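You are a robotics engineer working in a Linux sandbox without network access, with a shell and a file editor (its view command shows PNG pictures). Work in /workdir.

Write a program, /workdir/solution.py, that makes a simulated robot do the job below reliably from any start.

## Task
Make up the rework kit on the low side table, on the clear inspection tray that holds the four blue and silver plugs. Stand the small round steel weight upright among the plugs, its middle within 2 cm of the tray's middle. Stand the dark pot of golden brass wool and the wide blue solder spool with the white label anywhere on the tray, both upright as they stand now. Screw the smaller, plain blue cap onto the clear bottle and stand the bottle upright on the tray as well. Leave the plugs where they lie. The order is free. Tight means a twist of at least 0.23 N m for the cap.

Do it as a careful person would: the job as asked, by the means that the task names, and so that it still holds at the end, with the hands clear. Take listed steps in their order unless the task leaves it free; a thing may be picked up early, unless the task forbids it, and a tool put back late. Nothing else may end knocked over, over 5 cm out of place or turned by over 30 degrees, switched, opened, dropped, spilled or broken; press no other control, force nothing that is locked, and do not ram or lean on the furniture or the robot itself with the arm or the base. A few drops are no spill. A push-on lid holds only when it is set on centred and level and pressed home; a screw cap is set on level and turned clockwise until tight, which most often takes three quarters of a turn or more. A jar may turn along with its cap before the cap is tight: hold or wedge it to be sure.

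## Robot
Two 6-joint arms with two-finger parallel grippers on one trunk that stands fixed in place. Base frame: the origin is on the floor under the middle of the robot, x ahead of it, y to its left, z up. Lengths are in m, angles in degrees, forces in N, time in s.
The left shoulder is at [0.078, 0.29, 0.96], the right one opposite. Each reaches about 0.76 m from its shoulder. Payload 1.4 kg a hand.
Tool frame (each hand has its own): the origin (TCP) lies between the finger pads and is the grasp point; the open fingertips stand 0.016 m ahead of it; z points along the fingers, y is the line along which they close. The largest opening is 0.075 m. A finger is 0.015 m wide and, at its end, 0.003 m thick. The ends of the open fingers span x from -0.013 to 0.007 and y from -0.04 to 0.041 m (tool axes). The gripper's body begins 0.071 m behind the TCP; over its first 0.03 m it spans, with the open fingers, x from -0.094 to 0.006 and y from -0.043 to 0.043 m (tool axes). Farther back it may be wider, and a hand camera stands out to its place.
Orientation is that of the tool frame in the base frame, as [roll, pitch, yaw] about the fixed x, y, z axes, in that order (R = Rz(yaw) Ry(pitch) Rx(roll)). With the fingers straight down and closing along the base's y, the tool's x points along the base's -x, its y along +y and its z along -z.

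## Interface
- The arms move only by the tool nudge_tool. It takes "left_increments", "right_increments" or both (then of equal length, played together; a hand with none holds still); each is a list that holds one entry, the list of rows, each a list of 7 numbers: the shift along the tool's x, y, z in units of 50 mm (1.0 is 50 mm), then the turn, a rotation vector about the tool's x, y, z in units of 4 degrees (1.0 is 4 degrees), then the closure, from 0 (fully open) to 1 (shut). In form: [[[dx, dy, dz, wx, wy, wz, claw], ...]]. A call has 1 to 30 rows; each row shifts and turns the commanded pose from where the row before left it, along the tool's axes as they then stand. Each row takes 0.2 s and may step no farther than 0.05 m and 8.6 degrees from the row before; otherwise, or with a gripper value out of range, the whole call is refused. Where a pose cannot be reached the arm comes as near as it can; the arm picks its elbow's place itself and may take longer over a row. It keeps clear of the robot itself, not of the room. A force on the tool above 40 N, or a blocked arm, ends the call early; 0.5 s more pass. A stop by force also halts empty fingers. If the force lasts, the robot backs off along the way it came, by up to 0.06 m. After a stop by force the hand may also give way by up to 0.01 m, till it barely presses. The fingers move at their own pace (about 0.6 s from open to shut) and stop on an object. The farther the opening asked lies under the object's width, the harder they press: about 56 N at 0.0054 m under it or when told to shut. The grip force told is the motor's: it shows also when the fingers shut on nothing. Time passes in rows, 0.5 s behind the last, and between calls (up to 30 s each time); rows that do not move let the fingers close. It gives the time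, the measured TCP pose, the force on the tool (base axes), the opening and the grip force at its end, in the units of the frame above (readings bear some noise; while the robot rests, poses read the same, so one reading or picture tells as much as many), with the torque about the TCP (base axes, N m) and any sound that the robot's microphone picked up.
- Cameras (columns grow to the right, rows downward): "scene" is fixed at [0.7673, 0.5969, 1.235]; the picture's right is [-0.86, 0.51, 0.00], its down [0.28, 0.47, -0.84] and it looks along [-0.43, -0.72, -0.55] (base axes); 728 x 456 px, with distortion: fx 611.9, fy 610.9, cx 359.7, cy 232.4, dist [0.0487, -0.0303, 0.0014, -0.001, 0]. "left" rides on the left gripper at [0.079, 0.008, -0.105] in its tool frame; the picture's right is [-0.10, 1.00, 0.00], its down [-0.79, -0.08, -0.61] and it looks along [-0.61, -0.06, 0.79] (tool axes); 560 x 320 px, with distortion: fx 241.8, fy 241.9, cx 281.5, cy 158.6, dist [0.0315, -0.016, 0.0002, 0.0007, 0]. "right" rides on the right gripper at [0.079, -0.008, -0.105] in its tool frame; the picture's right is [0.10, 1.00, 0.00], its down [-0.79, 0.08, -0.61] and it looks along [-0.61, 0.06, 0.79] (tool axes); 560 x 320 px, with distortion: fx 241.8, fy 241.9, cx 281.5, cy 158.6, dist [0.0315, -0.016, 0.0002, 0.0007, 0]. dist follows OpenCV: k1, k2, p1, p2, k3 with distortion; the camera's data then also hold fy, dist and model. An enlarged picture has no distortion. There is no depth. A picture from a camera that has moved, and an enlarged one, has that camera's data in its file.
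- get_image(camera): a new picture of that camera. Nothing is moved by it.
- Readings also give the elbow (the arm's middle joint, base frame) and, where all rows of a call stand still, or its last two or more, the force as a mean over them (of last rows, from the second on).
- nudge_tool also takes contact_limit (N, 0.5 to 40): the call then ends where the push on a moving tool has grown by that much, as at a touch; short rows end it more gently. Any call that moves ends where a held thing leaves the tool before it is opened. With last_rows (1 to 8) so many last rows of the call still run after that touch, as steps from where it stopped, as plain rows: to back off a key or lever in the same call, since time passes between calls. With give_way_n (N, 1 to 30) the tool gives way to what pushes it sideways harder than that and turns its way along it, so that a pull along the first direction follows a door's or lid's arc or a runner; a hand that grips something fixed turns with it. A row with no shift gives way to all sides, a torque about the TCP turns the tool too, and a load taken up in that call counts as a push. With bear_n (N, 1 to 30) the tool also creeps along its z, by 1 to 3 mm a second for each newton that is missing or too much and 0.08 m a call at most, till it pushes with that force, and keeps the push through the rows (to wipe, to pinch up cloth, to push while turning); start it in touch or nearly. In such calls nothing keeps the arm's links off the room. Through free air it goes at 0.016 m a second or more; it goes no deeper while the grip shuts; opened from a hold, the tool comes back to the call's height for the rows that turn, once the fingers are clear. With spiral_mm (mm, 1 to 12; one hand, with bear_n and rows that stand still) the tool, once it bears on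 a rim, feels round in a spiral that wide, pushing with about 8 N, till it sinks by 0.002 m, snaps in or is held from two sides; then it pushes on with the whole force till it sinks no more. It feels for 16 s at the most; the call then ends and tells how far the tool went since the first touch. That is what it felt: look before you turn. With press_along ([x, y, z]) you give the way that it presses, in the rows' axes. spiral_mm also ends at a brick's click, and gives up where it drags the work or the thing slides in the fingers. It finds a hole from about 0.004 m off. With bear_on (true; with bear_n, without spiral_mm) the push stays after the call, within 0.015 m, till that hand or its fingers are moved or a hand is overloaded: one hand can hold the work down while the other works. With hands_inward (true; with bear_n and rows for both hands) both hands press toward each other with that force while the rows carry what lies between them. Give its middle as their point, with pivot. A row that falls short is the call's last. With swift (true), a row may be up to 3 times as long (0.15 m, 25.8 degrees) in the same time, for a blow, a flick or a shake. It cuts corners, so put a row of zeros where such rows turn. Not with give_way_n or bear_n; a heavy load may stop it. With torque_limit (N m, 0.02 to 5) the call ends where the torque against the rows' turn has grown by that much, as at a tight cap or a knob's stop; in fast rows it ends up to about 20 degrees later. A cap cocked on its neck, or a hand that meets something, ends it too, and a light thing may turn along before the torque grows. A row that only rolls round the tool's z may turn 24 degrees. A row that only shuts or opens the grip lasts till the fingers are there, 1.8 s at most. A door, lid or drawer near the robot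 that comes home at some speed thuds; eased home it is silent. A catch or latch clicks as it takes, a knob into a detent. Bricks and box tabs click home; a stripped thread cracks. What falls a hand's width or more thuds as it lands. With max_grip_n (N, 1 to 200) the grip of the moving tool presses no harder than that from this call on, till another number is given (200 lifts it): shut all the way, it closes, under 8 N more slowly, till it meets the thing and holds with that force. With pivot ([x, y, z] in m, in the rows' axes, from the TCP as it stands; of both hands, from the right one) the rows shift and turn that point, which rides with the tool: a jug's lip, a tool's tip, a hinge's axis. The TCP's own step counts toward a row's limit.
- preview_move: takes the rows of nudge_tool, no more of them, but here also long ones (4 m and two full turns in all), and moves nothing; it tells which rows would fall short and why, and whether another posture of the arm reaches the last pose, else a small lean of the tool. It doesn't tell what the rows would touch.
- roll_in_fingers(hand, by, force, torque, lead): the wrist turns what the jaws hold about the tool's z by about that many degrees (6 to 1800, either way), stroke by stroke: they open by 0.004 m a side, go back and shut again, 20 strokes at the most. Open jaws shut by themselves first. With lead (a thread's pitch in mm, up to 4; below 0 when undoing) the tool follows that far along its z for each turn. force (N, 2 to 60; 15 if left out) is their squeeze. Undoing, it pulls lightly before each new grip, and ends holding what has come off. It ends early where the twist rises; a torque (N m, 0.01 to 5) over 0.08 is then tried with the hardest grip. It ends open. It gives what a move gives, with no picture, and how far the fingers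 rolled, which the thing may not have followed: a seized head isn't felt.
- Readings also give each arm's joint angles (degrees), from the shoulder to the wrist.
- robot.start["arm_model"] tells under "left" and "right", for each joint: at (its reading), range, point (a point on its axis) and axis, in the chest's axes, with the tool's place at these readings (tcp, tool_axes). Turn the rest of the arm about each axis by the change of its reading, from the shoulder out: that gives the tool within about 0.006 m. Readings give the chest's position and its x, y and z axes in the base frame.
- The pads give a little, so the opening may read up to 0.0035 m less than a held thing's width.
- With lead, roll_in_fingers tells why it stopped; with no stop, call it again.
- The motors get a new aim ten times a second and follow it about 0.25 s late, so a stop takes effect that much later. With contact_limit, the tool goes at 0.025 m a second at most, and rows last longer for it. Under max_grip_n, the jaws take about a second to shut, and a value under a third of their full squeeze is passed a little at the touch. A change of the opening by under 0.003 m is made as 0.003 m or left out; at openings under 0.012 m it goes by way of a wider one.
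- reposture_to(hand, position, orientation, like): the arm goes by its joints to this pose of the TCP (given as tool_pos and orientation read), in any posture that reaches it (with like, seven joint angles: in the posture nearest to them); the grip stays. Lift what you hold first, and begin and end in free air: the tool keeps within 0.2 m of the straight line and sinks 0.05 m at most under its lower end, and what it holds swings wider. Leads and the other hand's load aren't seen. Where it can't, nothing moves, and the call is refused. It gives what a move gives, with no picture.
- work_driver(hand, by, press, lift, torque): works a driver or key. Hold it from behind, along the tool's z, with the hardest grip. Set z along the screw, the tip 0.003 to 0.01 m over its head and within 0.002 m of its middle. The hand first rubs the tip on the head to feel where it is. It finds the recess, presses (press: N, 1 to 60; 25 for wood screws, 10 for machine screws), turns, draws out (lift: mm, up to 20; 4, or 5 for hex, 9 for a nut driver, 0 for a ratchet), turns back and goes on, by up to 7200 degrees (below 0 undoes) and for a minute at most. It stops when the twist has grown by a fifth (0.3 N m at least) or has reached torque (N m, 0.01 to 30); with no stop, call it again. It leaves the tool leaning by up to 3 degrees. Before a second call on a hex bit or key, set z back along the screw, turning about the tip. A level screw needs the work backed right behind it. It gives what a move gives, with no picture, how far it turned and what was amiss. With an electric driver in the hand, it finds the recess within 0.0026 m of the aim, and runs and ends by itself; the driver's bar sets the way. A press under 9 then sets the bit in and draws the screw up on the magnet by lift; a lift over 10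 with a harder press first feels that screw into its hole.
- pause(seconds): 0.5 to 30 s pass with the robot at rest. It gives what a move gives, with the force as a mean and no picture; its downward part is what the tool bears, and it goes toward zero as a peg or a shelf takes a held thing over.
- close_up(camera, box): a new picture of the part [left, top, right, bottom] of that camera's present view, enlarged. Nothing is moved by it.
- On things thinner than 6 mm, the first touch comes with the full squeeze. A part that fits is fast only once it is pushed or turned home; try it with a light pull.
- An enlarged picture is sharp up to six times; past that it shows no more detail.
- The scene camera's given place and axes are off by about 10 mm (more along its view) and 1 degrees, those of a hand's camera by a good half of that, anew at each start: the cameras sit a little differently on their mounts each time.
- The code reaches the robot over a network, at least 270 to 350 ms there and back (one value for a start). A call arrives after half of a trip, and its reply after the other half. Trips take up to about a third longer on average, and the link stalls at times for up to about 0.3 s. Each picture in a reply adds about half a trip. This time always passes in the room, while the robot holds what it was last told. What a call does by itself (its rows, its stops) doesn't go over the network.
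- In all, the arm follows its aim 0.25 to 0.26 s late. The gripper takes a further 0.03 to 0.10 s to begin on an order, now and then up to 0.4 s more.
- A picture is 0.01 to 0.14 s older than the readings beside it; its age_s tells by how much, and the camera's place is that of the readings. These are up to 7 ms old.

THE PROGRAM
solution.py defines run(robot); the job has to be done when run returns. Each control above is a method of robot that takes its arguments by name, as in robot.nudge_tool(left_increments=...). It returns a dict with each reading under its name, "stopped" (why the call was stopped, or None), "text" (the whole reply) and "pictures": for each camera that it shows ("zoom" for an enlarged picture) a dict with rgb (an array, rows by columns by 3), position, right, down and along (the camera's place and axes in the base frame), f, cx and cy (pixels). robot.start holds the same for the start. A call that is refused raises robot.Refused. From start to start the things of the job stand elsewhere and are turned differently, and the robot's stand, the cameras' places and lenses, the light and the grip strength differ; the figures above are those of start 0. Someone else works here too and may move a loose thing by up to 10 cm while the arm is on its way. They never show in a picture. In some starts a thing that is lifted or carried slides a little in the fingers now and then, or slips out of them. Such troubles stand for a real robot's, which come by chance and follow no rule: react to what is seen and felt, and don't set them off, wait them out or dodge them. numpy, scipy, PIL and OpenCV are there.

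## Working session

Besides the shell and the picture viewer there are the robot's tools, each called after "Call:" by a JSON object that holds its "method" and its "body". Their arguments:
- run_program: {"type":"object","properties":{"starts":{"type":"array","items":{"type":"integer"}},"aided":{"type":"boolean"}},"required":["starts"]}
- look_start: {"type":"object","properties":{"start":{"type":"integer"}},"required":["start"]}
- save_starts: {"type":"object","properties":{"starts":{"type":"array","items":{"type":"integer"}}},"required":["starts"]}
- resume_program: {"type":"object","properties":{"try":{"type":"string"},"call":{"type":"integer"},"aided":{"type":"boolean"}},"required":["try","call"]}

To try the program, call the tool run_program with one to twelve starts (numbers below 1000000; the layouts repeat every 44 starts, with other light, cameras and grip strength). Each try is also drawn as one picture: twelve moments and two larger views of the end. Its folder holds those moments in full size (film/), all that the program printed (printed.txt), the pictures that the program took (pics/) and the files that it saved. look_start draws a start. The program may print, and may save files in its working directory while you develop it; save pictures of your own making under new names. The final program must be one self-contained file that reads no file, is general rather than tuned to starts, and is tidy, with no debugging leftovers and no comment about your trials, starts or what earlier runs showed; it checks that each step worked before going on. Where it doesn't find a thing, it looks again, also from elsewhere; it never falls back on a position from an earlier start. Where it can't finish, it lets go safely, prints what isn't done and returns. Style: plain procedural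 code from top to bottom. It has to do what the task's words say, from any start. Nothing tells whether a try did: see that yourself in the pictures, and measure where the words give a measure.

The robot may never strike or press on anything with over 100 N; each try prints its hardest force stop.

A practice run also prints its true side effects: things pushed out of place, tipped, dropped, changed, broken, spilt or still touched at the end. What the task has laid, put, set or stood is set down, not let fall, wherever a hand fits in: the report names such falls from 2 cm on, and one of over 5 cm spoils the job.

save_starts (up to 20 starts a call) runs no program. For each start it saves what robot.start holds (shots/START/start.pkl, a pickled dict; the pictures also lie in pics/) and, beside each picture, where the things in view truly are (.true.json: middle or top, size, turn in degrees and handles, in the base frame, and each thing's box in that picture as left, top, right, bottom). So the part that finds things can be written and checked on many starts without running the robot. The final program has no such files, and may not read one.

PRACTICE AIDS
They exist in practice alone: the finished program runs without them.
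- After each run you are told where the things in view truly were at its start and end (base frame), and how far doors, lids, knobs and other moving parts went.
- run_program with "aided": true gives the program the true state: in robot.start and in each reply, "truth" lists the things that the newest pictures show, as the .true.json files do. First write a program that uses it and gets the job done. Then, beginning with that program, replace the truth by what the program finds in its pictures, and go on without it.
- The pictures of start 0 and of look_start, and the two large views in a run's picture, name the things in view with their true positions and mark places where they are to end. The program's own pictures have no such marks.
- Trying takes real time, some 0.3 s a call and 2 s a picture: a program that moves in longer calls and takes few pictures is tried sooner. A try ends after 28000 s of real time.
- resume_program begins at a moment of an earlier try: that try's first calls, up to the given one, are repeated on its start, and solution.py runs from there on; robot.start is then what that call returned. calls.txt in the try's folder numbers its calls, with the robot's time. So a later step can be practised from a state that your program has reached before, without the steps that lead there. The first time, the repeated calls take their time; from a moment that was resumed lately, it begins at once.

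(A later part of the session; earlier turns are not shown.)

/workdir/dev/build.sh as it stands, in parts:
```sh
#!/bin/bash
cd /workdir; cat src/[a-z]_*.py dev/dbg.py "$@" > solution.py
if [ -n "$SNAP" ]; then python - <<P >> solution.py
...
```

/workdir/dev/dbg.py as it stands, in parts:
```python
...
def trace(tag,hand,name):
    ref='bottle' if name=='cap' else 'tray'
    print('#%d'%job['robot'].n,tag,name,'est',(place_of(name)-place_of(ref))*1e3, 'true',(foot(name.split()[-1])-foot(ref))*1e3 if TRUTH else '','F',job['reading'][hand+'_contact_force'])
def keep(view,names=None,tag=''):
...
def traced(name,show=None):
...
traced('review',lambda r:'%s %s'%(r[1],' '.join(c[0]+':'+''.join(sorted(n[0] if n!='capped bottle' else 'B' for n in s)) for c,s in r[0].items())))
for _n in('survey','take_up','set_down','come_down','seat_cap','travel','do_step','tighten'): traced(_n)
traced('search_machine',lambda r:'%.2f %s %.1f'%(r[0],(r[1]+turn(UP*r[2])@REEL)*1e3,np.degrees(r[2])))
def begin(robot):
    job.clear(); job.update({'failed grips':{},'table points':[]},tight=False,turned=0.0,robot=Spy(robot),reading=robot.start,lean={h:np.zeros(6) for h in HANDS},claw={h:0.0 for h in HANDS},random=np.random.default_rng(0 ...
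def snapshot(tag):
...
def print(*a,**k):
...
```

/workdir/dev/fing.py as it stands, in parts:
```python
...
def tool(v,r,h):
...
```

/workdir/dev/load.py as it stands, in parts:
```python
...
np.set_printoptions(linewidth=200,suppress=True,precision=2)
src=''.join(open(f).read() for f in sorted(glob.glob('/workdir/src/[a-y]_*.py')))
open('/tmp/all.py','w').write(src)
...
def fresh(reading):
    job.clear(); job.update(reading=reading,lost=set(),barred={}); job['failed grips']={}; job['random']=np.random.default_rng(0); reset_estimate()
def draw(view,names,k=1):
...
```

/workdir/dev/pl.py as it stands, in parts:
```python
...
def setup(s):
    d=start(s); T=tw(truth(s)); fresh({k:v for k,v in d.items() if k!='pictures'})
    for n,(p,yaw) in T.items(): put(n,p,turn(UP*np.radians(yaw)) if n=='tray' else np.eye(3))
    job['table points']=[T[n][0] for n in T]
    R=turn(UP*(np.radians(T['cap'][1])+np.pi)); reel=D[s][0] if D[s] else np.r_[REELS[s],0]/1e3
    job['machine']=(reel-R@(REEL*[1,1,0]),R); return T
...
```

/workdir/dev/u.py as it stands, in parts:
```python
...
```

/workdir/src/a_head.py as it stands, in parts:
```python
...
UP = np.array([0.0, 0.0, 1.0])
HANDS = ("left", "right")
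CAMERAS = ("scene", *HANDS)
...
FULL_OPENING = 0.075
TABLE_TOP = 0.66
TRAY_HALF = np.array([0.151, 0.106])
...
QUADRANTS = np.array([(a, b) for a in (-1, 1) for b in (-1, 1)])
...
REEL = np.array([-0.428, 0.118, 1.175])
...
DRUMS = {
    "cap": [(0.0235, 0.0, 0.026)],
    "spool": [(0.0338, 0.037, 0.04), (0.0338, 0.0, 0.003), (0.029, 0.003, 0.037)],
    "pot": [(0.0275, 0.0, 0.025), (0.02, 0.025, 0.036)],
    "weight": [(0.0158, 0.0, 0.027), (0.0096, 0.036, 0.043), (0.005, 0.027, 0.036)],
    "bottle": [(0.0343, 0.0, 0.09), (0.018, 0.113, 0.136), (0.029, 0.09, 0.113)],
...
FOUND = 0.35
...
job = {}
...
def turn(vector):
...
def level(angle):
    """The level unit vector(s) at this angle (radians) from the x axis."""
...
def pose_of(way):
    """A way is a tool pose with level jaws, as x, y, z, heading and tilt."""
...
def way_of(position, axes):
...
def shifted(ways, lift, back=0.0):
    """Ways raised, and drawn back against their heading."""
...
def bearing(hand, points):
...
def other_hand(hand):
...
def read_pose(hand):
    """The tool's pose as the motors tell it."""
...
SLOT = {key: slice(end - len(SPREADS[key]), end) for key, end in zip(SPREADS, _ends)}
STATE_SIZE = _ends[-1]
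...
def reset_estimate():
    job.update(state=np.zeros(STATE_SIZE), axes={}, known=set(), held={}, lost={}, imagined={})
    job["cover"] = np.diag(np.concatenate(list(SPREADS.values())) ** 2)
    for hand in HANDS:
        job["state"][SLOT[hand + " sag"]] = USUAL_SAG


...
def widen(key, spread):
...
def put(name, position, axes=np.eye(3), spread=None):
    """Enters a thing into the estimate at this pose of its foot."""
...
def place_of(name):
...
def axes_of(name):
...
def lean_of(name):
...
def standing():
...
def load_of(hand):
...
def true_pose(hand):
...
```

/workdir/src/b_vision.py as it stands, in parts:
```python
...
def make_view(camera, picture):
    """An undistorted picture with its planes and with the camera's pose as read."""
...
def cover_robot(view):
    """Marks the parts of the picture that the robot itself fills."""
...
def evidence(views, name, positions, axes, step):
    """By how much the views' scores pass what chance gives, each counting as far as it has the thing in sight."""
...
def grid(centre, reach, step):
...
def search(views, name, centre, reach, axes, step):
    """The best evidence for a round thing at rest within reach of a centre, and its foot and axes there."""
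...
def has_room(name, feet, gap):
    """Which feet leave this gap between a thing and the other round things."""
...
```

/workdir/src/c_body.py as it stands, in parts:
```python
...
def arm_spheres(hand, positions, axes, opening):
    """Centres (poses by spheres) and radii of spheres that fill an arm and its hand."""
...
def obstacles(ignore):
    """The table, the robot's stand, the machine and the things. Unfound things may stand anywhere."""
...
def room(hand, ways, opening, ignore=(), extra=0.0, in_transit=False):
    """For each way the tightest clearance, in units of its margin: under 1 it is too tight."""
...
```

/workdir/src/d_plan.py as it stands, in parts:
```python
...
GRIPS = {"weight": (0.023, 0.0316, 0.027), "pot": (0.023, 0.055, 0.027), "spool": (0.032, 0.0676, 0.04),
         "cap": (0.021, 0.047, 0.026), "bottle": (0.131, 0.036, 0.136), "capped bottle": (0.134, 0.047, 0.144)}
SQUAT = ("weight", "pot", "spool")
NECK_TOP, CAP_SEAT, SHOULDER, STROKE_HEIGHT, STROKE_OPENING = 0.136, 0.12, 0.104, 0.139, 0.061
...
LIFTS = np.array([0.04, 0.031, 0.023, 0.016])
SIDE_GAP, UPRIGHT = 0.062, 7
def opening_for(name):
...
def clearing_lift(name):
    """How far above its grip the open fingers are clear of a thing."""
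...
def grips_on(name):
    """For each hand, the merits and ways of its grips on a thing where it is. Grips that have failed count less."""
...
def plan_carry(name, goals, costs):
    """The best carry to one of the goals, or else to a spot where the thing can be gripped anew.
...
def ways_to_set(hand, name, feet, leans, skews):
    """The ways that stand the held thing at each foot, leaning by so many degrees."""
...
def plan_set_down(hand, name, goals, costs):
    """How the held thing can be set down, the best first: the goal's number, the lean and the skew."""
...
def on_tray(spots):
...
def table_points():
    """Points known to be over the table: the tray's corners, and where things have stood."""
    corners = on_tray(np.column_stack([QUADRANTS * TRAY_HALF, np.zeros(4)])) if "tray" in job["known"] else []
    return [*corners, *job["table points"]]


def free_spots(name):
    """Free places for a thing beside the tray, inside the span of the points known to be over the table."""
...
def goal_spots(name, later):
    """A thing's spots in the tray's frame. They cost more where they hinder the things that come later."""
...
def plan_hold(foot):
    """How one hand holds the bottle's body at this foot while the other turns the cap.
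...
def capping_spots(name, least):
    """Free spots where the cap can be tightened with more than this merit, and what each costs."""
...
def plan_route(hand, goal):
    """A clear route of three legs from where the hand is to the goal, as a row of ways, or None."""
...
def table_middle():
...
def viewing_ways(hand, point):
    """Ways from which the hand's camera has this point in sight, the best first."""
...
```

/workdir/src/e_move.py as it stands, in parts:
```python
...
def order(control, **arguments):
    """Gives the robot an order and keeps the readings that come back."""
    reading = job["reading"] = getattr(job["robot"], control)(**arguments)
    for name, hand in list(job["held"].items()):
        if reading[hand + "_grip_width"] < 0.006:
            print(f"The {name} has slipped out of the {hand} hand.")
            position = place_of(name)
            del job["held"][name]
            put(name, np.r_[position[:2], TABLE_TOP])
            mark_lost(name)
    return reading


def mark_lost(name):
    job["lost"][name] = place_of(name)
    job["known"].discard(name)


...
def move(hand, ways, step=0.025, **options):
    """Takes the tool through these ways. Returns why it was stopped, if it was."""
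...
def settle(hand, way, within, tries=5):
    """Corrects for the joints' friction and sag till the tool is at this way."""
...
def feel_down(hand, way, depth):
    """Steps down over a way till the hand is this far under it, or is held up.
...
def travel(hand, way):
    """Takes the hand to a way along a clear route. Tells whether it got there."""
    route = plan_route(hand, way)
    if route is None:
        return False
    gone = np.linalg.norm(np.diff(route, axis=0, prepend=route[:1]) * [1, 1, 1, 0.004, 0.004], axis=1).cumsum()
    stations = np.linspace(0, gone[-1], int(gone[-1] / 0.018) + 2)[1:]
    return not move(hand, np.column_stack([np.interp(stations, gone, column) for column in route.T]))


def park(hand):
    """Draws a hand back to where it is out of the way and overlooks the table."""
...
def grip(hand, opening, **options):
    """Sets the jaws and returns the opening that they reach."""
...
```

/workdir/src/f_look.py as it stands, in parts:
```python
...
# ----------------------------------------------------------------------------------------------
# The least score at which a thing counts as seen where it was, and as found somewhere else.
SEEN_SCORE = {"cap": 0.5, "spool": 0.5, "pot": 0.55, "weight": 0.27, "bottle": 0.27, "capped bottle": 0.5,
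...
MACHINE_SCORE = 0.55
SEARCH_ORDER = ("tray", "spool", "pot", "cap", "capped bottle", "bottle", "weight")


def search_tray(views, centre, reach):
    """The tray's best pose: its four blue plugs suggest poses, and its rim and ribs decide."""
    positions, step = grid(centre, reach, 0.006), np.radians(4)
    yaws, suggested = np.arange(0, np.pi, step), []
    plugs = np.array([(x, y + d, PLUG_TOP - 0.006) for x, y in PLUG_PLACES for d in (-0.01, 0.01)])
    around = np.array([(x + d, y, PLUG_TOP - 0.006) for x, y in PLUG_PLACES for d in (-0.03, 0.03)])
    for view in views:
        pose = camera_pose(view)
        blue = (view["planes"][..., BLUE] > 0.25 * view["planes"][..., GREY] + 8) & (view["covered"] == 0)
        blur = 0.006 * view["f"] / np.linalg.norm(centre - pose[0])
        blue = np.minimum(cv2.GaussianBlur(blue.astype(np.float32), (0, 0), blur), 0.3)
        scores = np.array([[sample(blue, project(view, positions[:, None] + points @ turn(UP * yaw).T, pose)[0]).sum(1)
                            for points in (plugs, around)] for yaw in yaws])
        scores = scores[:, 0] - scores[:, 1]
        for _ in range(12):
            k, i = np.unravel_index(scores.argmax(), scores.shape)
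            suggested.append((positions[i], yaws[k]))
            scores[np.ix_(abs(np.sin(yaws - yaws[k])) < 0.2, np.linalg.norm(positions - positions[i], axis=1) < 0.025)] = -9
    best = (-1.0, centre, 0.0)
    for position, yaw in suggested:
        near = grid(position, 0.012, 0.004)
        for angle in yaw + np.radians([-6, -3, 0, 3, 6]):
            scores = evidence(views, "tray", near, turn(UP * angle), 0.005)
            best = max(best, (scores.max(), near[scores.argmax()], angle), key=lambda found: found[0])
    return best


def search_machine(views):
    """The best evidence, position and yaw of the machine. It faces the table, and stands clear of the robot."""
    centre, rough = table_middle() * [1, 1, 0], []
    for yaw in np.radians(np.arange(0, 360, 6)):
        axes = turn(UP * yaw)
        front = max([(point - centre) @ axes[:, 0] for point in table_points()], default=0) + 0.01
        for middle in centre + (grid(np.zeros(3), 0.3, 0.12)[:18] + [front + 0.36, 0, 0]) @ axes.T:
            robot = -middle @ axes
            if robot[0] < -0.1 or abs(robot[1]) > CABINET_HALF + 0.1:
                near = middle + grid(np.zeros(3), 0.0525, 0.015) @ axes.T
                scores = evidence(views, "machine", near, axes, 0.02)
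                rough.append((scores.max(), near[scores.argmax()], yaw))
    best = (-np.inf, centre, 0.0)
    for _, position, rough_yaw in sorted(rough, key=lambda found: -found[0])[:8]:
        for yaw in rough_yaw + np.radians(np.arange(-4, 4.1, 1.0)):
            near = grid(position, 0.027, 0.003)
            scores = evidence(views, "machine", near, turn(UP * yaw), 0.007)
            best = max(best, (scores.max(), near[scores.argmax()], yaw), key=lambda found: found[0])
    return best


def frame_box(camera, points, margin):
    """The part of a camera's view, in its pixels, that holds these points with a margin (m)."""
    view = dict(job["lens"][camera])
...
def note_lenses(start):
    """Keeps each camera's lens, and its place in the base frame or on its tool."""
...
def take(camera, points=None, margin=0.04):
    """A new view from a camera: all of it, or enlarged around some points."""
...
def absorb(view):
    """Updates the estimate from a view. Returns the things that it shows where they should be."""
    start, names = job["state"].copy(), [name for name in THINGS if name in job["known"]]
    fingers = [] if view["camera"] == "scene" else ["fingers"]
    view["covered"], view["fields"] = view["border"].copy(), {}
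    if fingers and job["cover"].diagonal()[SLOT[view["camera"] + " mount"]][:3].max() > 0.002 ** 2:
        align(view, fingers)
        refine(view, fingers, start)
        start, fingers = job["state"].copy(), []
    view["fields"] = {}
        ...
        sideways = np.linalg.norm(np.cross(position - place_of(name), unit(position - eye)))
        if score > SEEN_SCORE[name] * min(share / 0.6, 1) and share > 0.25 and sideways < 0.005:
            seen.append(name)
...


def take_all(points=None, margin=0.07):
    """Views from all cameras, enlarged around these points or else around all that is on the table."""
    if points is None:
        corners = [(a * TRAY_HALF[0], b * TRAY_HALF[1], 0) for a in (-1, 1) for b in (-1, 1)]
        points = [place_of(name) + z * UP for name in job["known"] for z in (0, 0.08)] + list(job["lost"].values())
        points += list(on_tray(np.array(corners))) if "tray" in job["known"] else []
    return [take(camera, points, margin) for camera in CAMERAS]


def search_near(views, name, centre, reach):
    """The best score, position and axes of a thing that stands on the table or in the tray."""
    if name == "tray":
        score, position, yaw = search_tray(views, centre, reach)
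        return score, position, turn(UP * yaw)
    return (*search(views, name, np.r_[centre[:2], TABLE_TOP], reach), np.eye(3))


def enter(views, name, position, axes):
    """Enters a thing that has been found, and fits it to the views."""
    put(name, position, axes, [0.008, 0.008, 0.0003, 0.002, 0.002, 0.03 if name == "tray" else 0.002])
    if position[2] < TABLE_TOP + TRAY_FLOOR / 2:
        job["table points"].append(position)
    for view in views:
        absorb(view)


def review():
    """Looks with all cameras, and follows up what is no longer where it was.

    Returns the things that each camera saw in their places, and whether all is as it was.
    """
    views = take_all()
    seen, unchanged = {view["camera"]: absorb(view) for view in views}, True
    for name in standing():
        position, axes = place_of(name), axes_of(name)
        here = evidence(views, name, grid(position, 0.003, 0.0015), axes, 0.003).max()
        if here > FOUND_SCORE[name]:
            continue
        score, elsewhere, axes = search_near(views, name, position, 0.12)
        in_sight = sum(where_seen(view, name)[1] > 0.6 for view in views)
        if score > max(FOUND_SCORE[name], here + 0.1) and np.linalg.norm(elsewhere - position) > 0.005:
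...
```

```bash
cd /workdir && cp -r src bak/src_2055 && python - <<'P'
import re
def sub(path, old, new, count=1):
    s=open(path).read(); assert old in s, (path, old); open(path,'w').write(s.replace(old,new,count))
# ---- e_move
sub('src/e_move.py','''        if reading[hand + "_grip_width"] < 0.006:
            print(f"The {name} has slipped out of the {hand} hand.")
            position = place_of(name)
            del job["held"][name]
            put(name, np.r_[position[:2], TABLE_TOP])
            mark_lost(name)
''','''        if reading[hand + "_grip_width"] < 0.006 or "left the tool" in (reading["stopped"] or ""):
            print(f"The {name} has slipped out of the {hand} hand.")
            mark_lost(name)
            del job["held"][name]
            job["fallen"].add(name)
''')
sub('src/e_move.py','''    job["lost"][name] = place_of(name)
''','''    job["lost"][name] = np.r_[place_of(name)[:2], TABLE_TOP]
''')
sub('src/e_move.py','''    """Takes the hand to a way along a clear route. Tells whether it got there."""
    route = plan_route(hand, way)
    if route is None:
        return False
    gone = np.linalg.norm(np.diff(route, axis=0, prepend=route[:1]) * [1, 1, 1, 0.004, 0.004], axis=1).cumsum()
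''','''    """Takes the hand to a way along a clear route, more slowly where it is tight. Tells whether it got there."""
    route = plan_route(hand, way)
    if route is None:
        return False
    care = np.clip(3.5 - room(hand, route, job["reading"][hand + "_grip_width"], in_transit=True), 1, 2.5)
    gone = (care * np.linalg.norm(np.diff(route, axis=0, prepend=route[:1]) * [1, 1, 1, 0.004, 0.004], axis=1)).cumsum()
''')
sub('src/a_head.py','''    job.update(state=np.zeros(STATE_SIZE), axes={}, known=set(), held={}, lost={}, imagined={})
''','''    job.update(state=np.zeros(STATE_SIZE), axes={}, known=set(), held={}, lost={}, fallen=set(), imagined={})
''')
sub('src/d_plan.py','''    """Points known to be over the table: the tray's corners, and where things have stood."""
    corners = on_tray(np.column_stack([QUADRANTS * TRAY_HALF, np.zeros(4)])) if "tray" in job["known"] else []
    return [*corners, *job["table points"]]
''','''    """Points known to be over the table: the tray's corners, and where things stand or have stood."""
    corners = on_tray(np.column_stack([QUADRANTS * TRAY_HALF, np.zeros(4)])) if "tray" in job["known"] else []
    return [*corners, *map(place_of, standing()), *job["vacated"]]
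''')
# ---- f_look
s=open('src/f_look.py').read()
a=s.index('# The least score at which'); b=s.index('SEARCH_ORDER')
s=s[:a]+s[b:]
s=s.replace('''SEARCH_ORDER = ("tray", "spool", "pot", "cap", "capped bottle", "bottle", "weight")
''','''SEARCH_ORDER = ("tray", "spool", "pot", "cap", "capped bottle", "bottle", "weight")
WORKSPACE = np.array([0.55, -0.02, TABLE_TOP])

# How a thing that has fallen may have come to rest: leaning on something, or lying on its side.
FALLEN_AXES = [turn(np.radians(lean) * level(angle)) for lean, count in ((15, 8), (30, 8), (90, 20))
               for angle in np.arange(count) * 2 * np.pi / count]
''')
s=s.replace('best = (-1.0, centre, 0.0)','best = (-np.inf, centre, 0.0)')
s=s.replace('''    """The best evidence, position and yaw of the machine. It faces the table, and stands clear of the robot."""''','''    """Finds the machine, which faces the table and stands clear of the robot. Returns the evidence."""''')
s=s.replace('''            best = max(best, (scores.max(), near[scores.argmax()], yaw), key=lambda found: found[0])
    return best


def frame_box''','''            best = max(best, (scores.max(), near[scores.argmax()], yaw), key=lambda found: found[0])
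    job["machine"] = best[1], turn(UP * best[2])
    return best[0]


def frame_box''')
s=s.replace('SEEN_SCORE[name] * min(share','CHANCE[name] * min(share')
a=s.index('def take_all(')
s=s[:a]+'''def take_all(points=None, margin=0.07):
    """Views from all cameras, enlarged around these points or else around all that is on the table."""
    if points is None:
        points = [place_of(name) + 0.08 * UP for name in job["known"]] + table_points() + list(job["lost"].values())
    return [take(camera, points, margin) for camera in CAMERAS]


def search_near(views, name, centre, reach):
    """The best evidence, position and axes of a thing within reach of a centre."""
    if name == "tray":
        score, position, yaw = search_tray(views, centre, reach)
        return score, position, turn(UP * yaw)
    finds = [search(views, name, centre, reach, np.eye(3), 0.003)]
    if name in job["fallen"]:
        for axes in FALLEN_AXES:
            score, position, _ = search(views, name, centre, reach / 3, axes, 0.004)
            finds.append((score - 0.2, position, axes))
    if name == "cap" and "bottle" in standing():
        for height in np.linspace(CAP_SEAT, NECK_TOP, 5):
            feet = grid(place_of("bottle") + height * UP, 0.006, 0.002)
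            scores = evidence(views, name, feet, np.eye(3), 0.003)
            finds.append((scores.max(), feet[scores.argmax()], np.eye(3)))
    return max(finds, key=lambda found: found[0])


def enter(views, name, position, axes):
    """Enters a thing that has been found, and fits it to the views."""
    height, lean = (0.004, 0.12) if name in job["fallen"] else (0.0003, 0.002)
    put(name, position, axes, [0.008, 0.008, height, lean, lean, 0.03 if name == "tray" else lean])
    for view in views:
        absorb(view)


def follow_up(views):
    """Searches for what the views don't show in its place. Tells whether all is as it was."""
    unchanged = True
    for name in standing():
        position = place_of(name)
        here = evidence(views, name, grid(position, 0.003, 0.0015), axes_of(name), 0.003).max()
        if here > FOUND:
            continue
        score, elsewhere, axes = search_near(views, name, np.r_[position[:2], TABLE_TOP], 0.12)
        if score > max(FOUND, here + 0.2) and np.linalg.norm(elsewhere - position) > 0.006:
            print(f"The {name} has moved.")
            enter(views, name, elsewhere, axes)
            unchanged = False
        elif here < -0.2:
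            print(f"The {name} is no longer where it was.")
            mark_lost(name)
            unchanged = False
    return unchanged


def review():
    """Looks with all cameras. Returns the things that each saw in their places, and whether all is as it was."""
    views = take_all()
    return {view["camera"]: absorb(view) for view in views}, follow_up(views)


def search_lost(views, least):
    """Searches the views for all that is lost, and enters what has at least this evidence."""
    for name in [name for name in SEARCH_ORDER if name in job["lost"]]:
        score, position, axes = search_near(views, name, job["lost"][name], 0.3 if name == "tray" else 0.36)
        if score > least:
            enter(views, name, position, axes)


def find_lost():
    """Looks for all that is lost, from ever more places. Tells whether all is found."""
    views = []
    for attempt in range(7):
        if not job["lost"]:
            break
        if attempt:
            idle = [hand for hand in HANDS if not load_of(hand)]
            hand, point = idle[attempt % len(idle)], next(iter(job["lost"].values()))
            if len(idle) > 1:
                park(other_hand(hand))
            point = point + (attempt > 2) * 0.12 * level(np.array(1.6 * attempt))
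            any(travel(hand, way) for way in viewing_ways(hand, point)[:4])
        if attempt == 3 and not job["tight"] and "capped bottle" in job["lost"]:
            job["lost"].update(dict.fromkeys(("cap", "bottle"), job["lost"].pop("capped bottle")))
        if attempt == 3:
            job["fallen"] |= set(job["lost"]) - {"tray"}
        new_views = [take(hand)] if attempt else take_all(margin=0.16)
        for view in new_views:
            absorb(view)
        views = views[-4:] + new_views
        search_lost(views, FOUND * (1 - attempt / 10))
    return not job["lost"]


def survey(start):
    """Finds the machine, the tray and the things, and the errors of the arms and cameras."""
    note_lenses(start)
    views = [make_view(camera, start["pictures"][camera]) for camera in CAMERAS]
    cover_robot(views[0])
    job["lost"] = dict.fromkeys(("tray", "spool", "pot", "cap"), WORKSPACE)
    for name in list(job["lost"]):
        score, position, axes = search_near(views[:1], name, WORKSPACE, 0.3 if name == "tray" else 0.36)
        if score > 0.05:
            put(name, position, axes)
    for view in views:
        absorb(view)
    # Leaning about its own place, a hand draws its wrist back from whatever may hang above the table.
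    starts = {hand: way_of(*true_pose(hand)) for hand in HANDS}
    for headings in ((-20, -5), (-40, -35), (5, 25)):
        for hand, heading in zip(HANDS, headings):
            move(hand, [np.r_[starts[hand][:3] - 0.03 * UP, heading, 30]])
        for hand in HANDS:
            views.append(take(hand))
            absorb(views[-1])
        search_lost(views, FOUND)
        if search_machine(views) > 0.8:
            break
    job["lost"].update(bottle=table_middle(), weight=table_middle())
    for hand in HANDS:
        park(hand)
    views += take_all(margin=0.16)
    for view in views[-3:]:
        absorb(view)
    follow_up(views[-5:])
    search_machine(views)
    search_lost(views[-5:], FOUND)
    find_lost()
'''
open('src/f_look.py','w').write(s)
P
cat > src/g_act.py <<'P'


# ----------------------------------------------------------------------------------------------
# Taking things up and setting them down
# ----------------------------------------------------------------------------------------------
SLIDE = np.array([0.003, 0.0005, 0.003, 0.005, 0.05, 0.005])


def plan_entries(hand, name, way, opening):
    """How the open hand may come to a way at a thing, or leave it: from above or from the side, the best first.

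    Each entry is two shifts of lift and back: where the hand waits clear of the thing, and from where it goes in.
    """
    is_on_body = "bottle" in name and way[2] < place_of(name)[2] + SHOULDER
    clear = place_of(name)[2] + SHOULDER + 0.018 - way[2] if is_on_body else clearing_lift(name)
    drawn_back = 0.04 * np.sin(np.radians(way[4]))
    entries = [[(clear + more, back), (clear, 0)] for more in (0.03, 0.016, 0.008) for back in (drawn_back, 0)]
    entries += [[(lift, SIDE_GAP + more), (min(lift, 0.01), DRUMS[name][0][0] + 0.014)]
                for lift in (LIFTS[-1], 0.008) for more in (0.02, 0)]
    entries = np.array(entries)
    shifts = np.concatenate([np.linspace(entries[:, 0], entries[:, 1], 3, axis=1),
                             np.linspace(entries[:, 1], 0.3 * entries[:, 1], 3, axis=1)], 1)
    ways = shifted(way + 0 * shifts[..., :1], shifts[..., 0], shifts[..., 1])
    rooms = np.minimum(room(hand, ways, opening, (name,)).min(1), room(hand, ways[:, 0], opening, in_transit=True) - 0.2)
    return entries[np.argsort(0.03 * np.arange(len(entries)) - np.minimum(rooms, 1.3))]


def come_over(hand, name, way, opening):
    """Brings the open hand near a way at a thing, and sees that the thing is still there.

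    Returns the shift from which the hand is to go in, or None.
    """
    grip(hand, opening)
    for waiting, near in plan_entries(hand, name, way, opening)[:3]:
        if travel(hand, shifted(way, *waiting)):
            seen, unchanged = review()
            cameras = CAMERAS if name == "capped bottle" else [hand]
            return near if unchanged and any(name in seen[camera] for camera in cameras) else None
    return None


def go_in(hand, name, offset, near):
    """Puts the open fingers around a thing. The offset is the way less the thing's foot."""
    def way(share, lift=0.0):
        return shifted(offset + np.r_[place_of(name), 0, 0], share * near[0] + lift, share * near[1])

    if move(hand, [way(1.15), way(1.0)], 0.012):
        return False
    absorb(take(hand))
    settle(hand, way(0.95), 0.0015, 3)
    if move(hand, [way(0.0, 0.002)], 0.008):
        return False
    absorb(take(hand))
    settle(hand, way(0.0), 0.002, 2)
    return np.linalg.norm(true_pose(hand)[0] - way(0.0)[:3]) < 0.006


def back_out(hand, name, opening):
    """Opens the fingers and takes them off a thing."""
    grip(hand, opening)
    way = way_of(*true_pose(hand))
    waiting, near = plan_entries(hand, name, way, opening)[0]
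    move(hand, [shifted(way, *near), shifted(way, *waiting)], 0.01)


def lifted(hand, way):
    """The way over this one for a hand with a load: as high as there is room, up to what clears the plugs."""
    ways = shifted(np.tile(way, (len(LIFTS), 1)), LIFTS)
    rooms = room(hand, ways, job["reading"][hand + "_grip_width"], standing_under(hand, way), in_transit=True)
    return ways[np.minimum(rooms, 1.2).argmax()]


def standing_under(hand, way):
    """The bottle is no obstacle to the cap that is put on it or taken off it."""
    return ("bottle",) if load_of(hand) == ["cap"] and way[2] > TABLE_TOP + SHOULDER else ()


def take_up(hand, name, way):
    """Grips a thing and lifts it. Tells whether the hand holds it."""
    offset, opening = way - np.r_[place_of(name), 0, 0], opening_for(name)
    near = come_over(hand, name, way, opening)
    if near is None:
        return False
    if not go_in(hand, name, offset, near) or abs(grip(hand, 0) - GRIPS[name][1]) > 0.006:
        widen(name, [0.003, 0.003, 0, 0, 0, 0])
        back_out(hand, name, opening)
        return False
    # The jaws centre the thing and square it between them.
    (position, tool), foot, axes = true_pose(hand), place_of(name), axes_of(name)
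    across = tool[:, 1]
    squared = turn(np.cross(across, axes[:, 2]) * (across @ axes[:, 2])) @ axes
    job["vacated"].append(foot)
    job["held"][name] = hand
    put(name, foot + across * ((position - foot) @ across), squared, [0.002, 0.001, 0.002, 0.01, 0.02, 0.01])
    move(hand, [lifted(hand, way_of(position, tool))], 0.012)
    return name in job["held"]


def feet_on(anchor, spots):
    """Spots given in the frame of the tray or of the bottle, or else in the base frame."""
    return place_of(anchor) + spots @ axes_of(anchor).T if anchor else spots


def way_to_set(hand, name, foot, lean, skew):
    return ways_to_set(hand, name, foot[None], np.array([lean]), np.array([skew]))[0, 0, 0]


def bring_over(hand, name, anchor, spots, costs):
    """Carries the held thing over one of the spots, and sees how it sits in the fingers.

    Returns that spot, the lean and the skew, or None.
    """
    slide = SLIDE
    for _ in range(4):
        free = np.flatnonzero(has_room(name, feet_on(anchor, spots), 0.003) | (anchor == "bottle"))
        choices = plan_set_down(hand, name, feet_on(anchor, spots[free]), costs[free]) if len(free) else []
        for goal, lean, skew in choices:
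            spot = spots[free[goal]]
            if travel(hand, lifted(hand, way_to_set(hand, name, feet_on(anchor, spot), lean, skew))):
                break
            if name not in job["held"]:
                return None
        else:
            return None
        widen(name, slide)
        seen, unchanged = review()
        if not find_lost() or name not in job["held"]:
            return None
        if unchanged and (any(name in names for names in seen.values()) or slide is not SLIDE):
            return spot, lean, skew
        slide = 3 * SLIDE if unchanged else SLIDE
    return None


def let_go(hand, name, foot):
    """Opens the fingers and takes them off a thing that now stands at this foot."""
    del job["held"][name]
    job["fallen"].discard(name)
    put(name, foot, np.eye(3), [0.003, 0.003, 0.001, 0.002, 0.002, 0.002])
    back_out(hand, name, opening_for(name))


def set_down(hand, name, anchor, spots, costs):
    """Stands the held thing on one of the spots. Tells whether it did."""
    choice = bring_over(hand, name, anchor, spots, costs)
    if choice is None:
        return False
    spot, lean, skew = choice

    def way(height):
        return way_to_set(hand, name, feet_on(anchor, spot) + height * UP, lean, skew)

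    for attempt in range(3):
        for height in (0.027, 0.009)[attempt > 0:]:
            move(hand, [way(min(height, lifted(hand, way(0))[2] - way(0)[2] - 0.002))], 0.008)
            if name not in job["held"]:
                return False
            absorb(take(hand))
        above, lag = feel_down(hand, way(0), 0.004)
        if name not in job["held"]:
            return False
        if above < 0.005 or attempt == 2:
            break
        move(hand, [shifted(way_of(*true_pose(hand)), lag + 0.012)], 0.008)
        if name not in job["held"]:
            return False
        widen(name, SLIDE)
        review()
    let_go(hand, name, np.r_[place_of(name)[:2], feet_on(anchor, spot)[2]])
    return True


def carry(name, anchor, spots, costs):
    """One carry of a thing to one of the spots, or to where it can be gripped anew on the way."""
    plan = plan_carry(name, feet_on(anchor, spots), costs) if len(spots) else None
    if plan is None:
        return False
    hand, way, midway = plan
    if not take_up(hand, name, way):
        job["failed grips"].setdefault(name, []).append((hand, way[4]))
        return False
    job["failed grips"].pop(name, None)
    if midway is not None:
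        return set_down(hand, name, None, midway[None], np.zeros(1))
    return seat_cap(hand) if anchor == "bottle" else set_down(hand, name, anchor, spots, costs)
P
cat > src/h_cap.py <<'P'


# ----------------------------------------------------------------------------------------------
# Capping the bottle
# ----------------------------------------------------------------------------------------------
TIGHT_TWIST, CAP_LEAN = 0.5, 14.0

# The cap's path onto the neck: share of its lean, shift toward its high side, and height over the neck's top.
CAP_PATH = [(1.0, -0.003, 0.008), (1.0, -0.003, -0.001), (1.0, 0.003, -0.002), (0.5, 0.005, -0.004), (0.0, 0.007, -0.008)]


def join_cap(foot):
    """From here on the bottle at this foot and its cap are one thing."""
    put("capped bottle", foot, np.eye(3), [0.003, 0.003, 0.0003, 0.002, 0.002, 0.002])
    job["known"] -= {"cap", "bottle"}
    job["fallen"] -= {"cap", "bottle"}


def seat_cap(hand):
    """Hooks the held cap over the neck with its low side, draws it level, lowers it and lets go of it."""
    choice = bring_over(hand, "cap", "bottle", NECK_TOP * UP[None], np.zeros(1))
    if choice is None:
        return False

    def way(lean, share, shift, height):
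        flat = way_to_set(hand, "cap", feet_on("bottle", (NECK_TOP + height) * UP), share * lean, choice[2])
        return shifted(flat, -DRUMS["cap"][0][0] * abs(np.sin(np.radians(share * lean))), -np.sign(lean) * shift)

    def lean_room(lean):
        ways = np.array([way(lean, *stage) for stage in [(1.0, 0.0, 0.018), *CAP_PATH]])
        return min(room(hand, ways, GRIPS["cap"][1], ("bottle",)).min(), 1.2)

    leans = sorted((CAP_LEAN, -CAP_LEAN), key=lean_room, reverse=True)
    leans = [leans[0]] + [lean for lean in leans[1:] if lean_room(lean) > 0.8]
    for attempt in range(6):
        lean = leans[attempt % len(leans)]
        move(hand, [way(lean, 1.0, -0.003, 0.016)], 0.008)
        if "cap" not in job["held"]:
            return False
        for view in take_all([feet_on("bottle", z * UP) for z in (0.1, 0.17)], 0.035):
            absorb(view)
        for stage in CAP_PATH:
            move(hand, [way(lean, *stage)], 0.008)
            if "cap" not in job["held"]:
                return False
        here = way_of(*true_pose(hand))
        above, lag = feel_down(hand, np.r_[here[:2], way(lean, 0.0, 0.0, 0.0)[2], here[3:]], 0.0145)
        if "cap" not in job["held"]:
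            return False
        if above < -0.0105:
            foot = np.r_[place_of("cap")[:2], place_of("bottle")[2]]
            del job["held"]["cap"]
            join_cap(foot)
            back_out(hand, "capped bottle", opening_for("cap"))
            return True
        move(hand, [shifted(way_of(*true_pose(hand)), lag + 0.022 - above)], 0.008)
        widen("bottle", [0.004, 0.004, 0, 0, 0, 0])
        if "cap" not in job["held"]:
            return False
        widen("cap", SLIDE / 2)
        review()
        if job["lost"]:
            return False
    return False


def cap_is_seated():
    if not {"cap", "bottle"} <= set(standing()):
        return False
    return np.linalg.norm(place_of("cap") - feet_on("bottle", CAP_SEAT * UP)) < 0.006 and lean_of("cap") < UPRIGHT


def turn_cap(capper, holder, first, last):
    """Turns the cap stroke by stroke till both wrists feel that it is tight. The ways are from the foot."""
    def twist():
        return (job["reading"][capper + "_moment"][2] - job["reading"][holder + "_moment"][2]) / 2

    is_stiff, stroke = False, first[3] - last[3]
    for _ in range(int(900 / stroke)):
        start = first + np.r_[place_of("capped bottle"), 0, 0]
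        settle(capper, start, 0.0015, 2)
        if abs(grip(capper, 0) - GRIPS["cap"][1]) > 0.005:
            return False
        idle, gone = twist(), 0.0
        for _ in range(30):
            # A stop on torque lets the wrist go slack, so the last part is turned in short steps without one.
            angles = gone + (np.array([2.0, 4.0]) if is_stiff else np.arange(stroke - gone, 0, -3)[::-1])
            stopped = move(capper, start - np.outer(angles, [0, 0, 0, 1, 0]), **({} if is_stiff else {"torque_limit": 0.3}))
            turned = (start[3] - way_of(*true_pose(capper))[3] + 180) % 360 - 180 - gone
            gone, job["turned"] = gone + turned, job["turned"] + turned
            if min(twist(), twist() - idle) > TIGHT_TWIST:
                # A cap that binds this early sits askew: it is turned back, to be tried again.
                is_tight = job["turned"] > 150
                back = np.arange(2.0, 5 if is_tight else gone + 20, 2.0)
                move(capper, way_of(*true_pose(capper)) + np.outer(back, [0, 0, 0, 1, 0]))
                return is_tight
            is_stiff = bool(stopped) or twist() > 0.2 or (is_stiff and turned < 2)
            if gone > stroke - 3:
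                break
        grip(capper, STROKE_OPENING)
        move(capper, start - np.outer(np.linspace(gone, 0, 6)[1:], [0, 0, 0, 1, 0]))
    return False


def tighten(capper, *ways):
    """One hand holds the bottle's body while the other screws the cap down."""
    name, holder = "capped bottle", other_hand(capper)
    hold, first, last = ways - np.r_[place_of(name), 0, 0]
    near = come_over(holder, name, ways[0], FULL_OPENING)
    if near is None:
        return False
    if go_in(holder, name, hold, near) and abs(grip(holder, 0) - 2 * DRUMS[name][0][0]) < 0.006:
        widen(name, [0.002, 0.002, 0, 0.01, 0.01, 0])
        near = come_over(capper, name, first + np.r_[place_of(name), 0, 0], STROKE_OPENING)
        if near is not None:
            job["tight"] = go_in(capper, name, first, near) and turn_cap(capper, holder, first, last)
            back_out(capper, name, STROKE_OPENING)
        park(capper)
    back_out(holder, name, FULL_OPENING)
    if name in job["known"]:
        put(name, place_of(name), np.eye(3), [0.004, 0.004, 0.0003, 0.002, 0.002, 0.002])
    return job["tight"]


def cap_bottle():
    """The next step toward a tight cap: make room for both hands, seat the cap, or tighten it."""
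    bottle = "capped bottle" if "capped bottle" in job["known"] else "bottle"
    merit, *hold = plan_hold(place_of(bottle)) if bottle not in job["fallen"] else (-np.inf,)
    if merit < (0.9 if bottle == "bottle" else 0.0):
        spots, costs = capping_spots(bottle, merit + 0.4)
        if len(spots) or merit == -np.inf:
            return carry(bottle, None, spots, costs)
    return tighten(*hold) if bottle == "capped bottle" else carry("cap", "bottle", CAP_SEAT * UP[None], np.zeros(1))
P
cat > src/z_run.py <<'P'


# ----------------------------------------------------------------------------------------------
# The job
# ----------------------------------------------------------------------------------------------
KIT = ("weight", "pot", "spool", "capped bottle")
STEP_WORDS = {"weight": "standing the weight among the plugs", "pot": "standing the pot on the tray",
              "spool": "standing the spool on the tray", "cap": "screwing the cap tight",
              "capped bottle": "standing the bottle on the tray"}


def is_placed(name):
    if not {name, "tray"} <= set(standing()) or name in job["fallen"] or lean_of(name) > UPRIGHT:
        return False
    offset = abs((place_of(name) - place_of("tray")) @ axes_of("tray"))[:2]
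    return np.linalg.norm(offset) < 0.016 if name == "weight" else (offset < TRAY_HALF - DRUMS[name][0][0]).all()


def steps_left():
    steps = [name for name in KIT[:3] if not is_placed(name)] + ["cap"] * (not job["tight"])
    return steps + ["capped bottle"] * (not is_placed("capped bottle"))


def is_hemmed_in(step):
    return step in SQUAT and max(merits.max() for merits, _ in grips_on(step).values()) < 0.5


def do_step(step):
    if step == "cap":
        return cap_bottle()
    later = [name for name in KIT if name != step and not is_placed(name)]
    return carry(step, "tray", *goal_spots(step, later))


def free_hands():
    """Sets down on the table whatever a hand still holds, and draws both hands back."""
    for name, hand in list(job["held"].items()):
        spots = free_spots(name)
        if not set_down(hand, name, None, spots, 3 * np.linalg.norm(spots - place_of(name), axis=1)) and load_of(hand):
            here = way_of(*true_pose(hand))
            feel_down(hand, here, place_of(name)[2] - TABLE_TOP + 0.004)
            if load_of(hand):
                let_go(hand, name, place_of(name))
                job["fallen"].add(name)
    for hand in sorted(HANDS, key=lambda side: -true_pose(side)[0][0]):
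        park(hand)
        if job["claw"][hand] > 0:
            grip(hand, FULL_OPENING)


def take_stock():
    """Brings the estimate of where everything stands up to date."""
    review()
    find_lost()
    if cap_is_seated():
        join_cap(place_of("bottle"))


def work():
    """Does step after step. One that keeps failing, or whose thing is hemmed in, waits for the others."""
    failures = dict.fromkeys(STEP_WORDS, 0)
    for _ in range(40):
        steps = [step for step in steps_left() if failures[step] < 7 and (job["tight"] or step != "capped bottle")]
        if not steps or job["lost"]:
            return
        step = min(steps, key=lambda step: failures[step] // 2 + is_hemmed_in(step) + 2 * (step == "capped bottle"))
        failures[step] += not do_step(step)
        free_hands()
        take_stock()


def run(robot):
    job.clear()
    job.update(robot=robot, reading=robot.start, tight=False, turned=0.0, vacated=[], random=np.random.default_rng(0),
               lean={hand: np.zeros(6) for hand in HANDS}, claw=dict.fromkeys(HANDS, 0.0))
    job["failed grips"] = {}
    reset_estimate()
    try:
        survey(robot.start)
        work()
    except robot.Refused as refusal:
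        print("The robot refused a call:", refusal)
        free_hands()
    for name in job["lost"]:
        print(f"The {name} could not be found.")
    for step in steps_left():
        print(f"Not done: {STEP_WORDS[step]}.")
    if not steps_left():
        print("The kit is made up.")
P
```

```text
(no output)
```

```bash
cd /workdir/dev && python - <<'P'
s=open('dbg.py').read()
s=s.replace("for _n in('survey','take_up','set_down','come_down','seat_cap','travel','do_step','tighten'): traced(_n)","for _n in('survey','take_up','set_down','go_in','seat_cap','travel','do_step','tighten','find_lost'): traced(_n)\ntraced('come_over',lambda r:None if r is None else r*1e3)\ntraced('plan_carry',lambda r:None if r is None else '%s %s %s'%(r[0],r[1]*[1e3,1e3,1e3,1,1]//1,r[2]))")
s=s.replace("traced('search_machine',lambda r:'%.2f %s %.1f'%(r[0],(r[1]+turn(UP*r[2])@REEL)*1e3,np.degrees(r[2])))","""traced('search_machine',lambda r:'%.2f %s'%(r,(job['machine'][0]+job['machine'][1]@REEL)*1e3))
_fd=feel_down
def feel_down(hand,way,depth):
    r=_fd(hand,way,depth)
    for n in load_of(hand): trace('touch %.1f %.1f'%(r[0]*1e3,r[1]*1e3),hand,n)
    return r
_mv=move
def move(hand,ways,*a,**k):
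    r=_mv(hand,ways,*a,**k)
    if all(job['claw'][h]==1 for h in HANDS): print('#%d   turned %.0f twist %.2f %.2f'%(job['robot'].n,job['turned'],job['reading'][hand+'_moment'][2],job['reading'][other_hand(hand)+'_moment'][2]),bool(r))
    return r
_sn=search_near
def search_near(views,name,centre,reach):
    t=time.process_time(); r=_sn(views,name,centre,reach)
    print('#%d search %s %d views reach %.2f -> %.2f %s lean %.0f'%(job['robot'].n,name,len(views),reach,r[0],r[1]*1e3,np.degrees(np.arccos(min(1,r[2][2,2])))),'%.0fs'%(time.process_time()-t)); return r""")
s=s.replace("job.update({'failed grips':{},'table points':[]},","job.update({'failed grips':{}},vacated=[],")
s=s.replace("    ref='bottle' if name=='cap' else 'tray'\n","    ref='bottle' if name=='cap' and 'bottle' in job['known'] else 'tray'\n")
open('dbg.py','w').write(s)
s=open('pl.py').read()
import re
s=re.sub(r'REELS=\{.*\}',"REELS={1:(731,81),2:(738,77),4:(735,180),9:(591,34),14:(741,82),15:(673,124),17:(688,231),19:(630,84),20:(518,147),21:(636,82),25:(786,133),27:(785,128),29:(738,82),30:(683,85),31:(735,78),32:(676,22),33:(643,78),37:(787,127),43:(788,133),23:(537,85),28:(537,85)}",s)
s=s.replace("    job['table points']=[T[n][0] for n in T]\n","    job['vacated']=[]\n")
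open('pl.py','w').write(s)
s=open('load.py').read()
s=s.replace("job.update(reading=reading,lost=set(),barred={})","job.update(reading=reading,vacated=[],tight=False,turned=0.0,lean={h:np.zeros(6) for h in HANDS},claw=dict.fromkeys(HANDS,0.0))")
s=s.replace("[a-y]_*.py","[a-z]_*.py")
open('load.py','w').write(s)
P
cat > p1.py <<'P'
# whole job on an ideal robot, without pictures
import load
from pl import *
G=load.__dict__
OUT=[]; ST={}
def setpose(h,p,R): job['reading'][h+'_tool_pos']=p; job['reading'][h+'_orientation']=Rotation.from_matrix(R).as_euler('xyz',degrees=True)
def gap(hand,way,opening,ignore):
    p,R=pose_of(way[None]); c,r=arm_spheres(hand,p,R,opening); c=c[0]; best=(1,'')
    for i,(middle,frame,half,margin,rnd) in enumerate(obstacles(ignore)):
        over=abs((c-middle)@frame)
        over=(np.column_stack([np.hypot(over[:,0],over[:,1]),over[:,2]])-half[1:]) if rnd else over-half
        g=(np.linalg.norm(np.maximum(over,0),axis=1)+np.minimum(over.max(1),0)-r)/margin
        if g.min()<best[0]: best=(g.min(),'m%d/s%d'%(margin*1e3,g.argmin()-len(r)))
    return best
def order(control,**a):
    rd=job['reading']; rd['stopped']=None; ST['calls']+=1
    for h in HANDS:
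        if h+'_increments' in a:
            p,R=read_pose(h)
            for row in a[h+'_increments'][0]:
                assert np.linalg.norm(row[:3])<=1 and np.linalg.norm(row[3:6])*4<=8.6,row
                p=p+R@np.array(row[:3])*.05; R=R@turn(np.radians(4*np.array(row[3:6]))); ST['rows']+=1
                near=[n for n in standing() if n!='tray' and np.linalg.norm((place_of(n)-p)[:2])<.06 and p[2]-place_of(n)[2]<DRUMS[n][0][2]+.08]
                g=gap(h,way_of(p,R),rd[h+'_grip_width'],[min(near,key=lambda n:np.linalg.norm((place_of(n)-p)[:2]))] if near and not ST['travel'] else [])
                if p[2]>.69: ST['gap']=min(ST['gap'],g)
            setpose(h,p,R); w=.075*(1-row[6])
            if row[6]==1:
                n=(load_of(h) or [min((n for n in standing() if n!='tray'),key=lambda n:np.linalg.norm(place_of(n)+axes_of(n)[:,2]*GRIPS[n][0]-p)*(.2 if n=='capped bottle' else 1))])[0]
                w=.068 if n=='capped bottle' and p[2]<.76 and lean_of(n)<9 else GRIPS[n][1]
            rd[h+'_grip_width']=w
    return rd
G['order']=order; G['LOST_MOTION']=np.zeros(6)
G['absorb']=lambda v:set(job['known']); G['take']=lambda *a,**k:None; G['take_all']=lambda *a,**k:[]
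G['review']=lambda:({c:set(job['known']) for c in CAMERAS},True)
def tc(capper,holder,first,last):
    OUT.append('H%s h%d/%d %d..%d t%d'%(capper[0],way_of(*true_pose(holder))[4],(true_pose(holder)[0][2]-.66)*1e3,first[3]-bearing(capper,first+np.r_[place_of('capped bottle'),0,0]),last[3]-bearing(capper,first+np.r_[place_of('capped bottle'),0,0]),first[4])); return True
G['turn_cap']=tc
def wrap(name,post):
    f=G[name]
    def g(*a,**k):
        if name=='travel': ST['travel']=True
        r=f(*a,**k); ST['travel']=False; s=post(r,*a)
        if s: OUT.append(s)
        return r
    G[name]=g
wrap('travel',lambda r,h,w:'' if r else 'NR(%s)'%h[0])
wrap('plan_carry',lambda r,n,*a:'%s:NONE'%n if r is None else '%s%s:%s%d'%(n[:2] if n!='capped bottle' else 'CB','' if r[2] is None else '*',r[0][0],r[1][4]))
wrap('come_over',lambda r,*a:'NOVER' if r is None else 'side' if r[1]>0 else '')
wrap('bring_over',lambda r,*a:'NOSET' if r is None else 'lean%d'%r[1] if r[1] else '')
wrap('capping_spots',lambda r,n,least:'[%.1f:%d]'%(least-.4,len(r[0])))
def ds(r,step):
    g=ST['gap']; ST['gap']=(1,''); return ('' if r else 'FAIL')+('(%.1f %s)'%g if g[0]<.9 else '')+'|'
wrap('do_step',ds)
def prepare(s):
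    T=setup(s); job['state'][[i for h in HANDS for i in range(STATE_SIZE)[SLOT[h+' sag']]]]=0; OUT.clear(); ST.update(calls=0,rows=0,gap=(1,''),travel=False)
    for h in HANDS:
        w=way_of(*true_pose(h)); setpose(h,*pose_of(np.r_[w[:3]-.03*UP,-20 if h=='left' else -5,30]))
    for h in HANDS: park(h)
    return T
if __name__=='__main__':
  for s in (range(int(sys.argv[1]),44,2) if len(sys.argv)==2 else map(int,sys.argv[2:])):
    t=time.time(); prepare(s); work()
    print(s,' '.join(OUT),steps_left() or '','%d/%d %.0fs'%(ST['calls'],ST['rows'],time.time()-t),flush=True)
P
export OMP_NUM_THREADS=1 OPENBLAS_NUM_THREADS=1; timeout 500 python p1.py x 0 16 2>&1 | tail -20
```

```text
0 we:r40 | po:l15 | sp:l40 | ca:r0 | Hr h72/67 -80..-110 t0 | CB:l61 |  111/753 22s
16 we:r56 (0.7 m3/s-14)| po:l40 | sp:r56 | [-inf:20] bo:l72 | ca:r51 | Hr h68/56 -50..-110 t0 | CB:l72 |  131/892 27s
```

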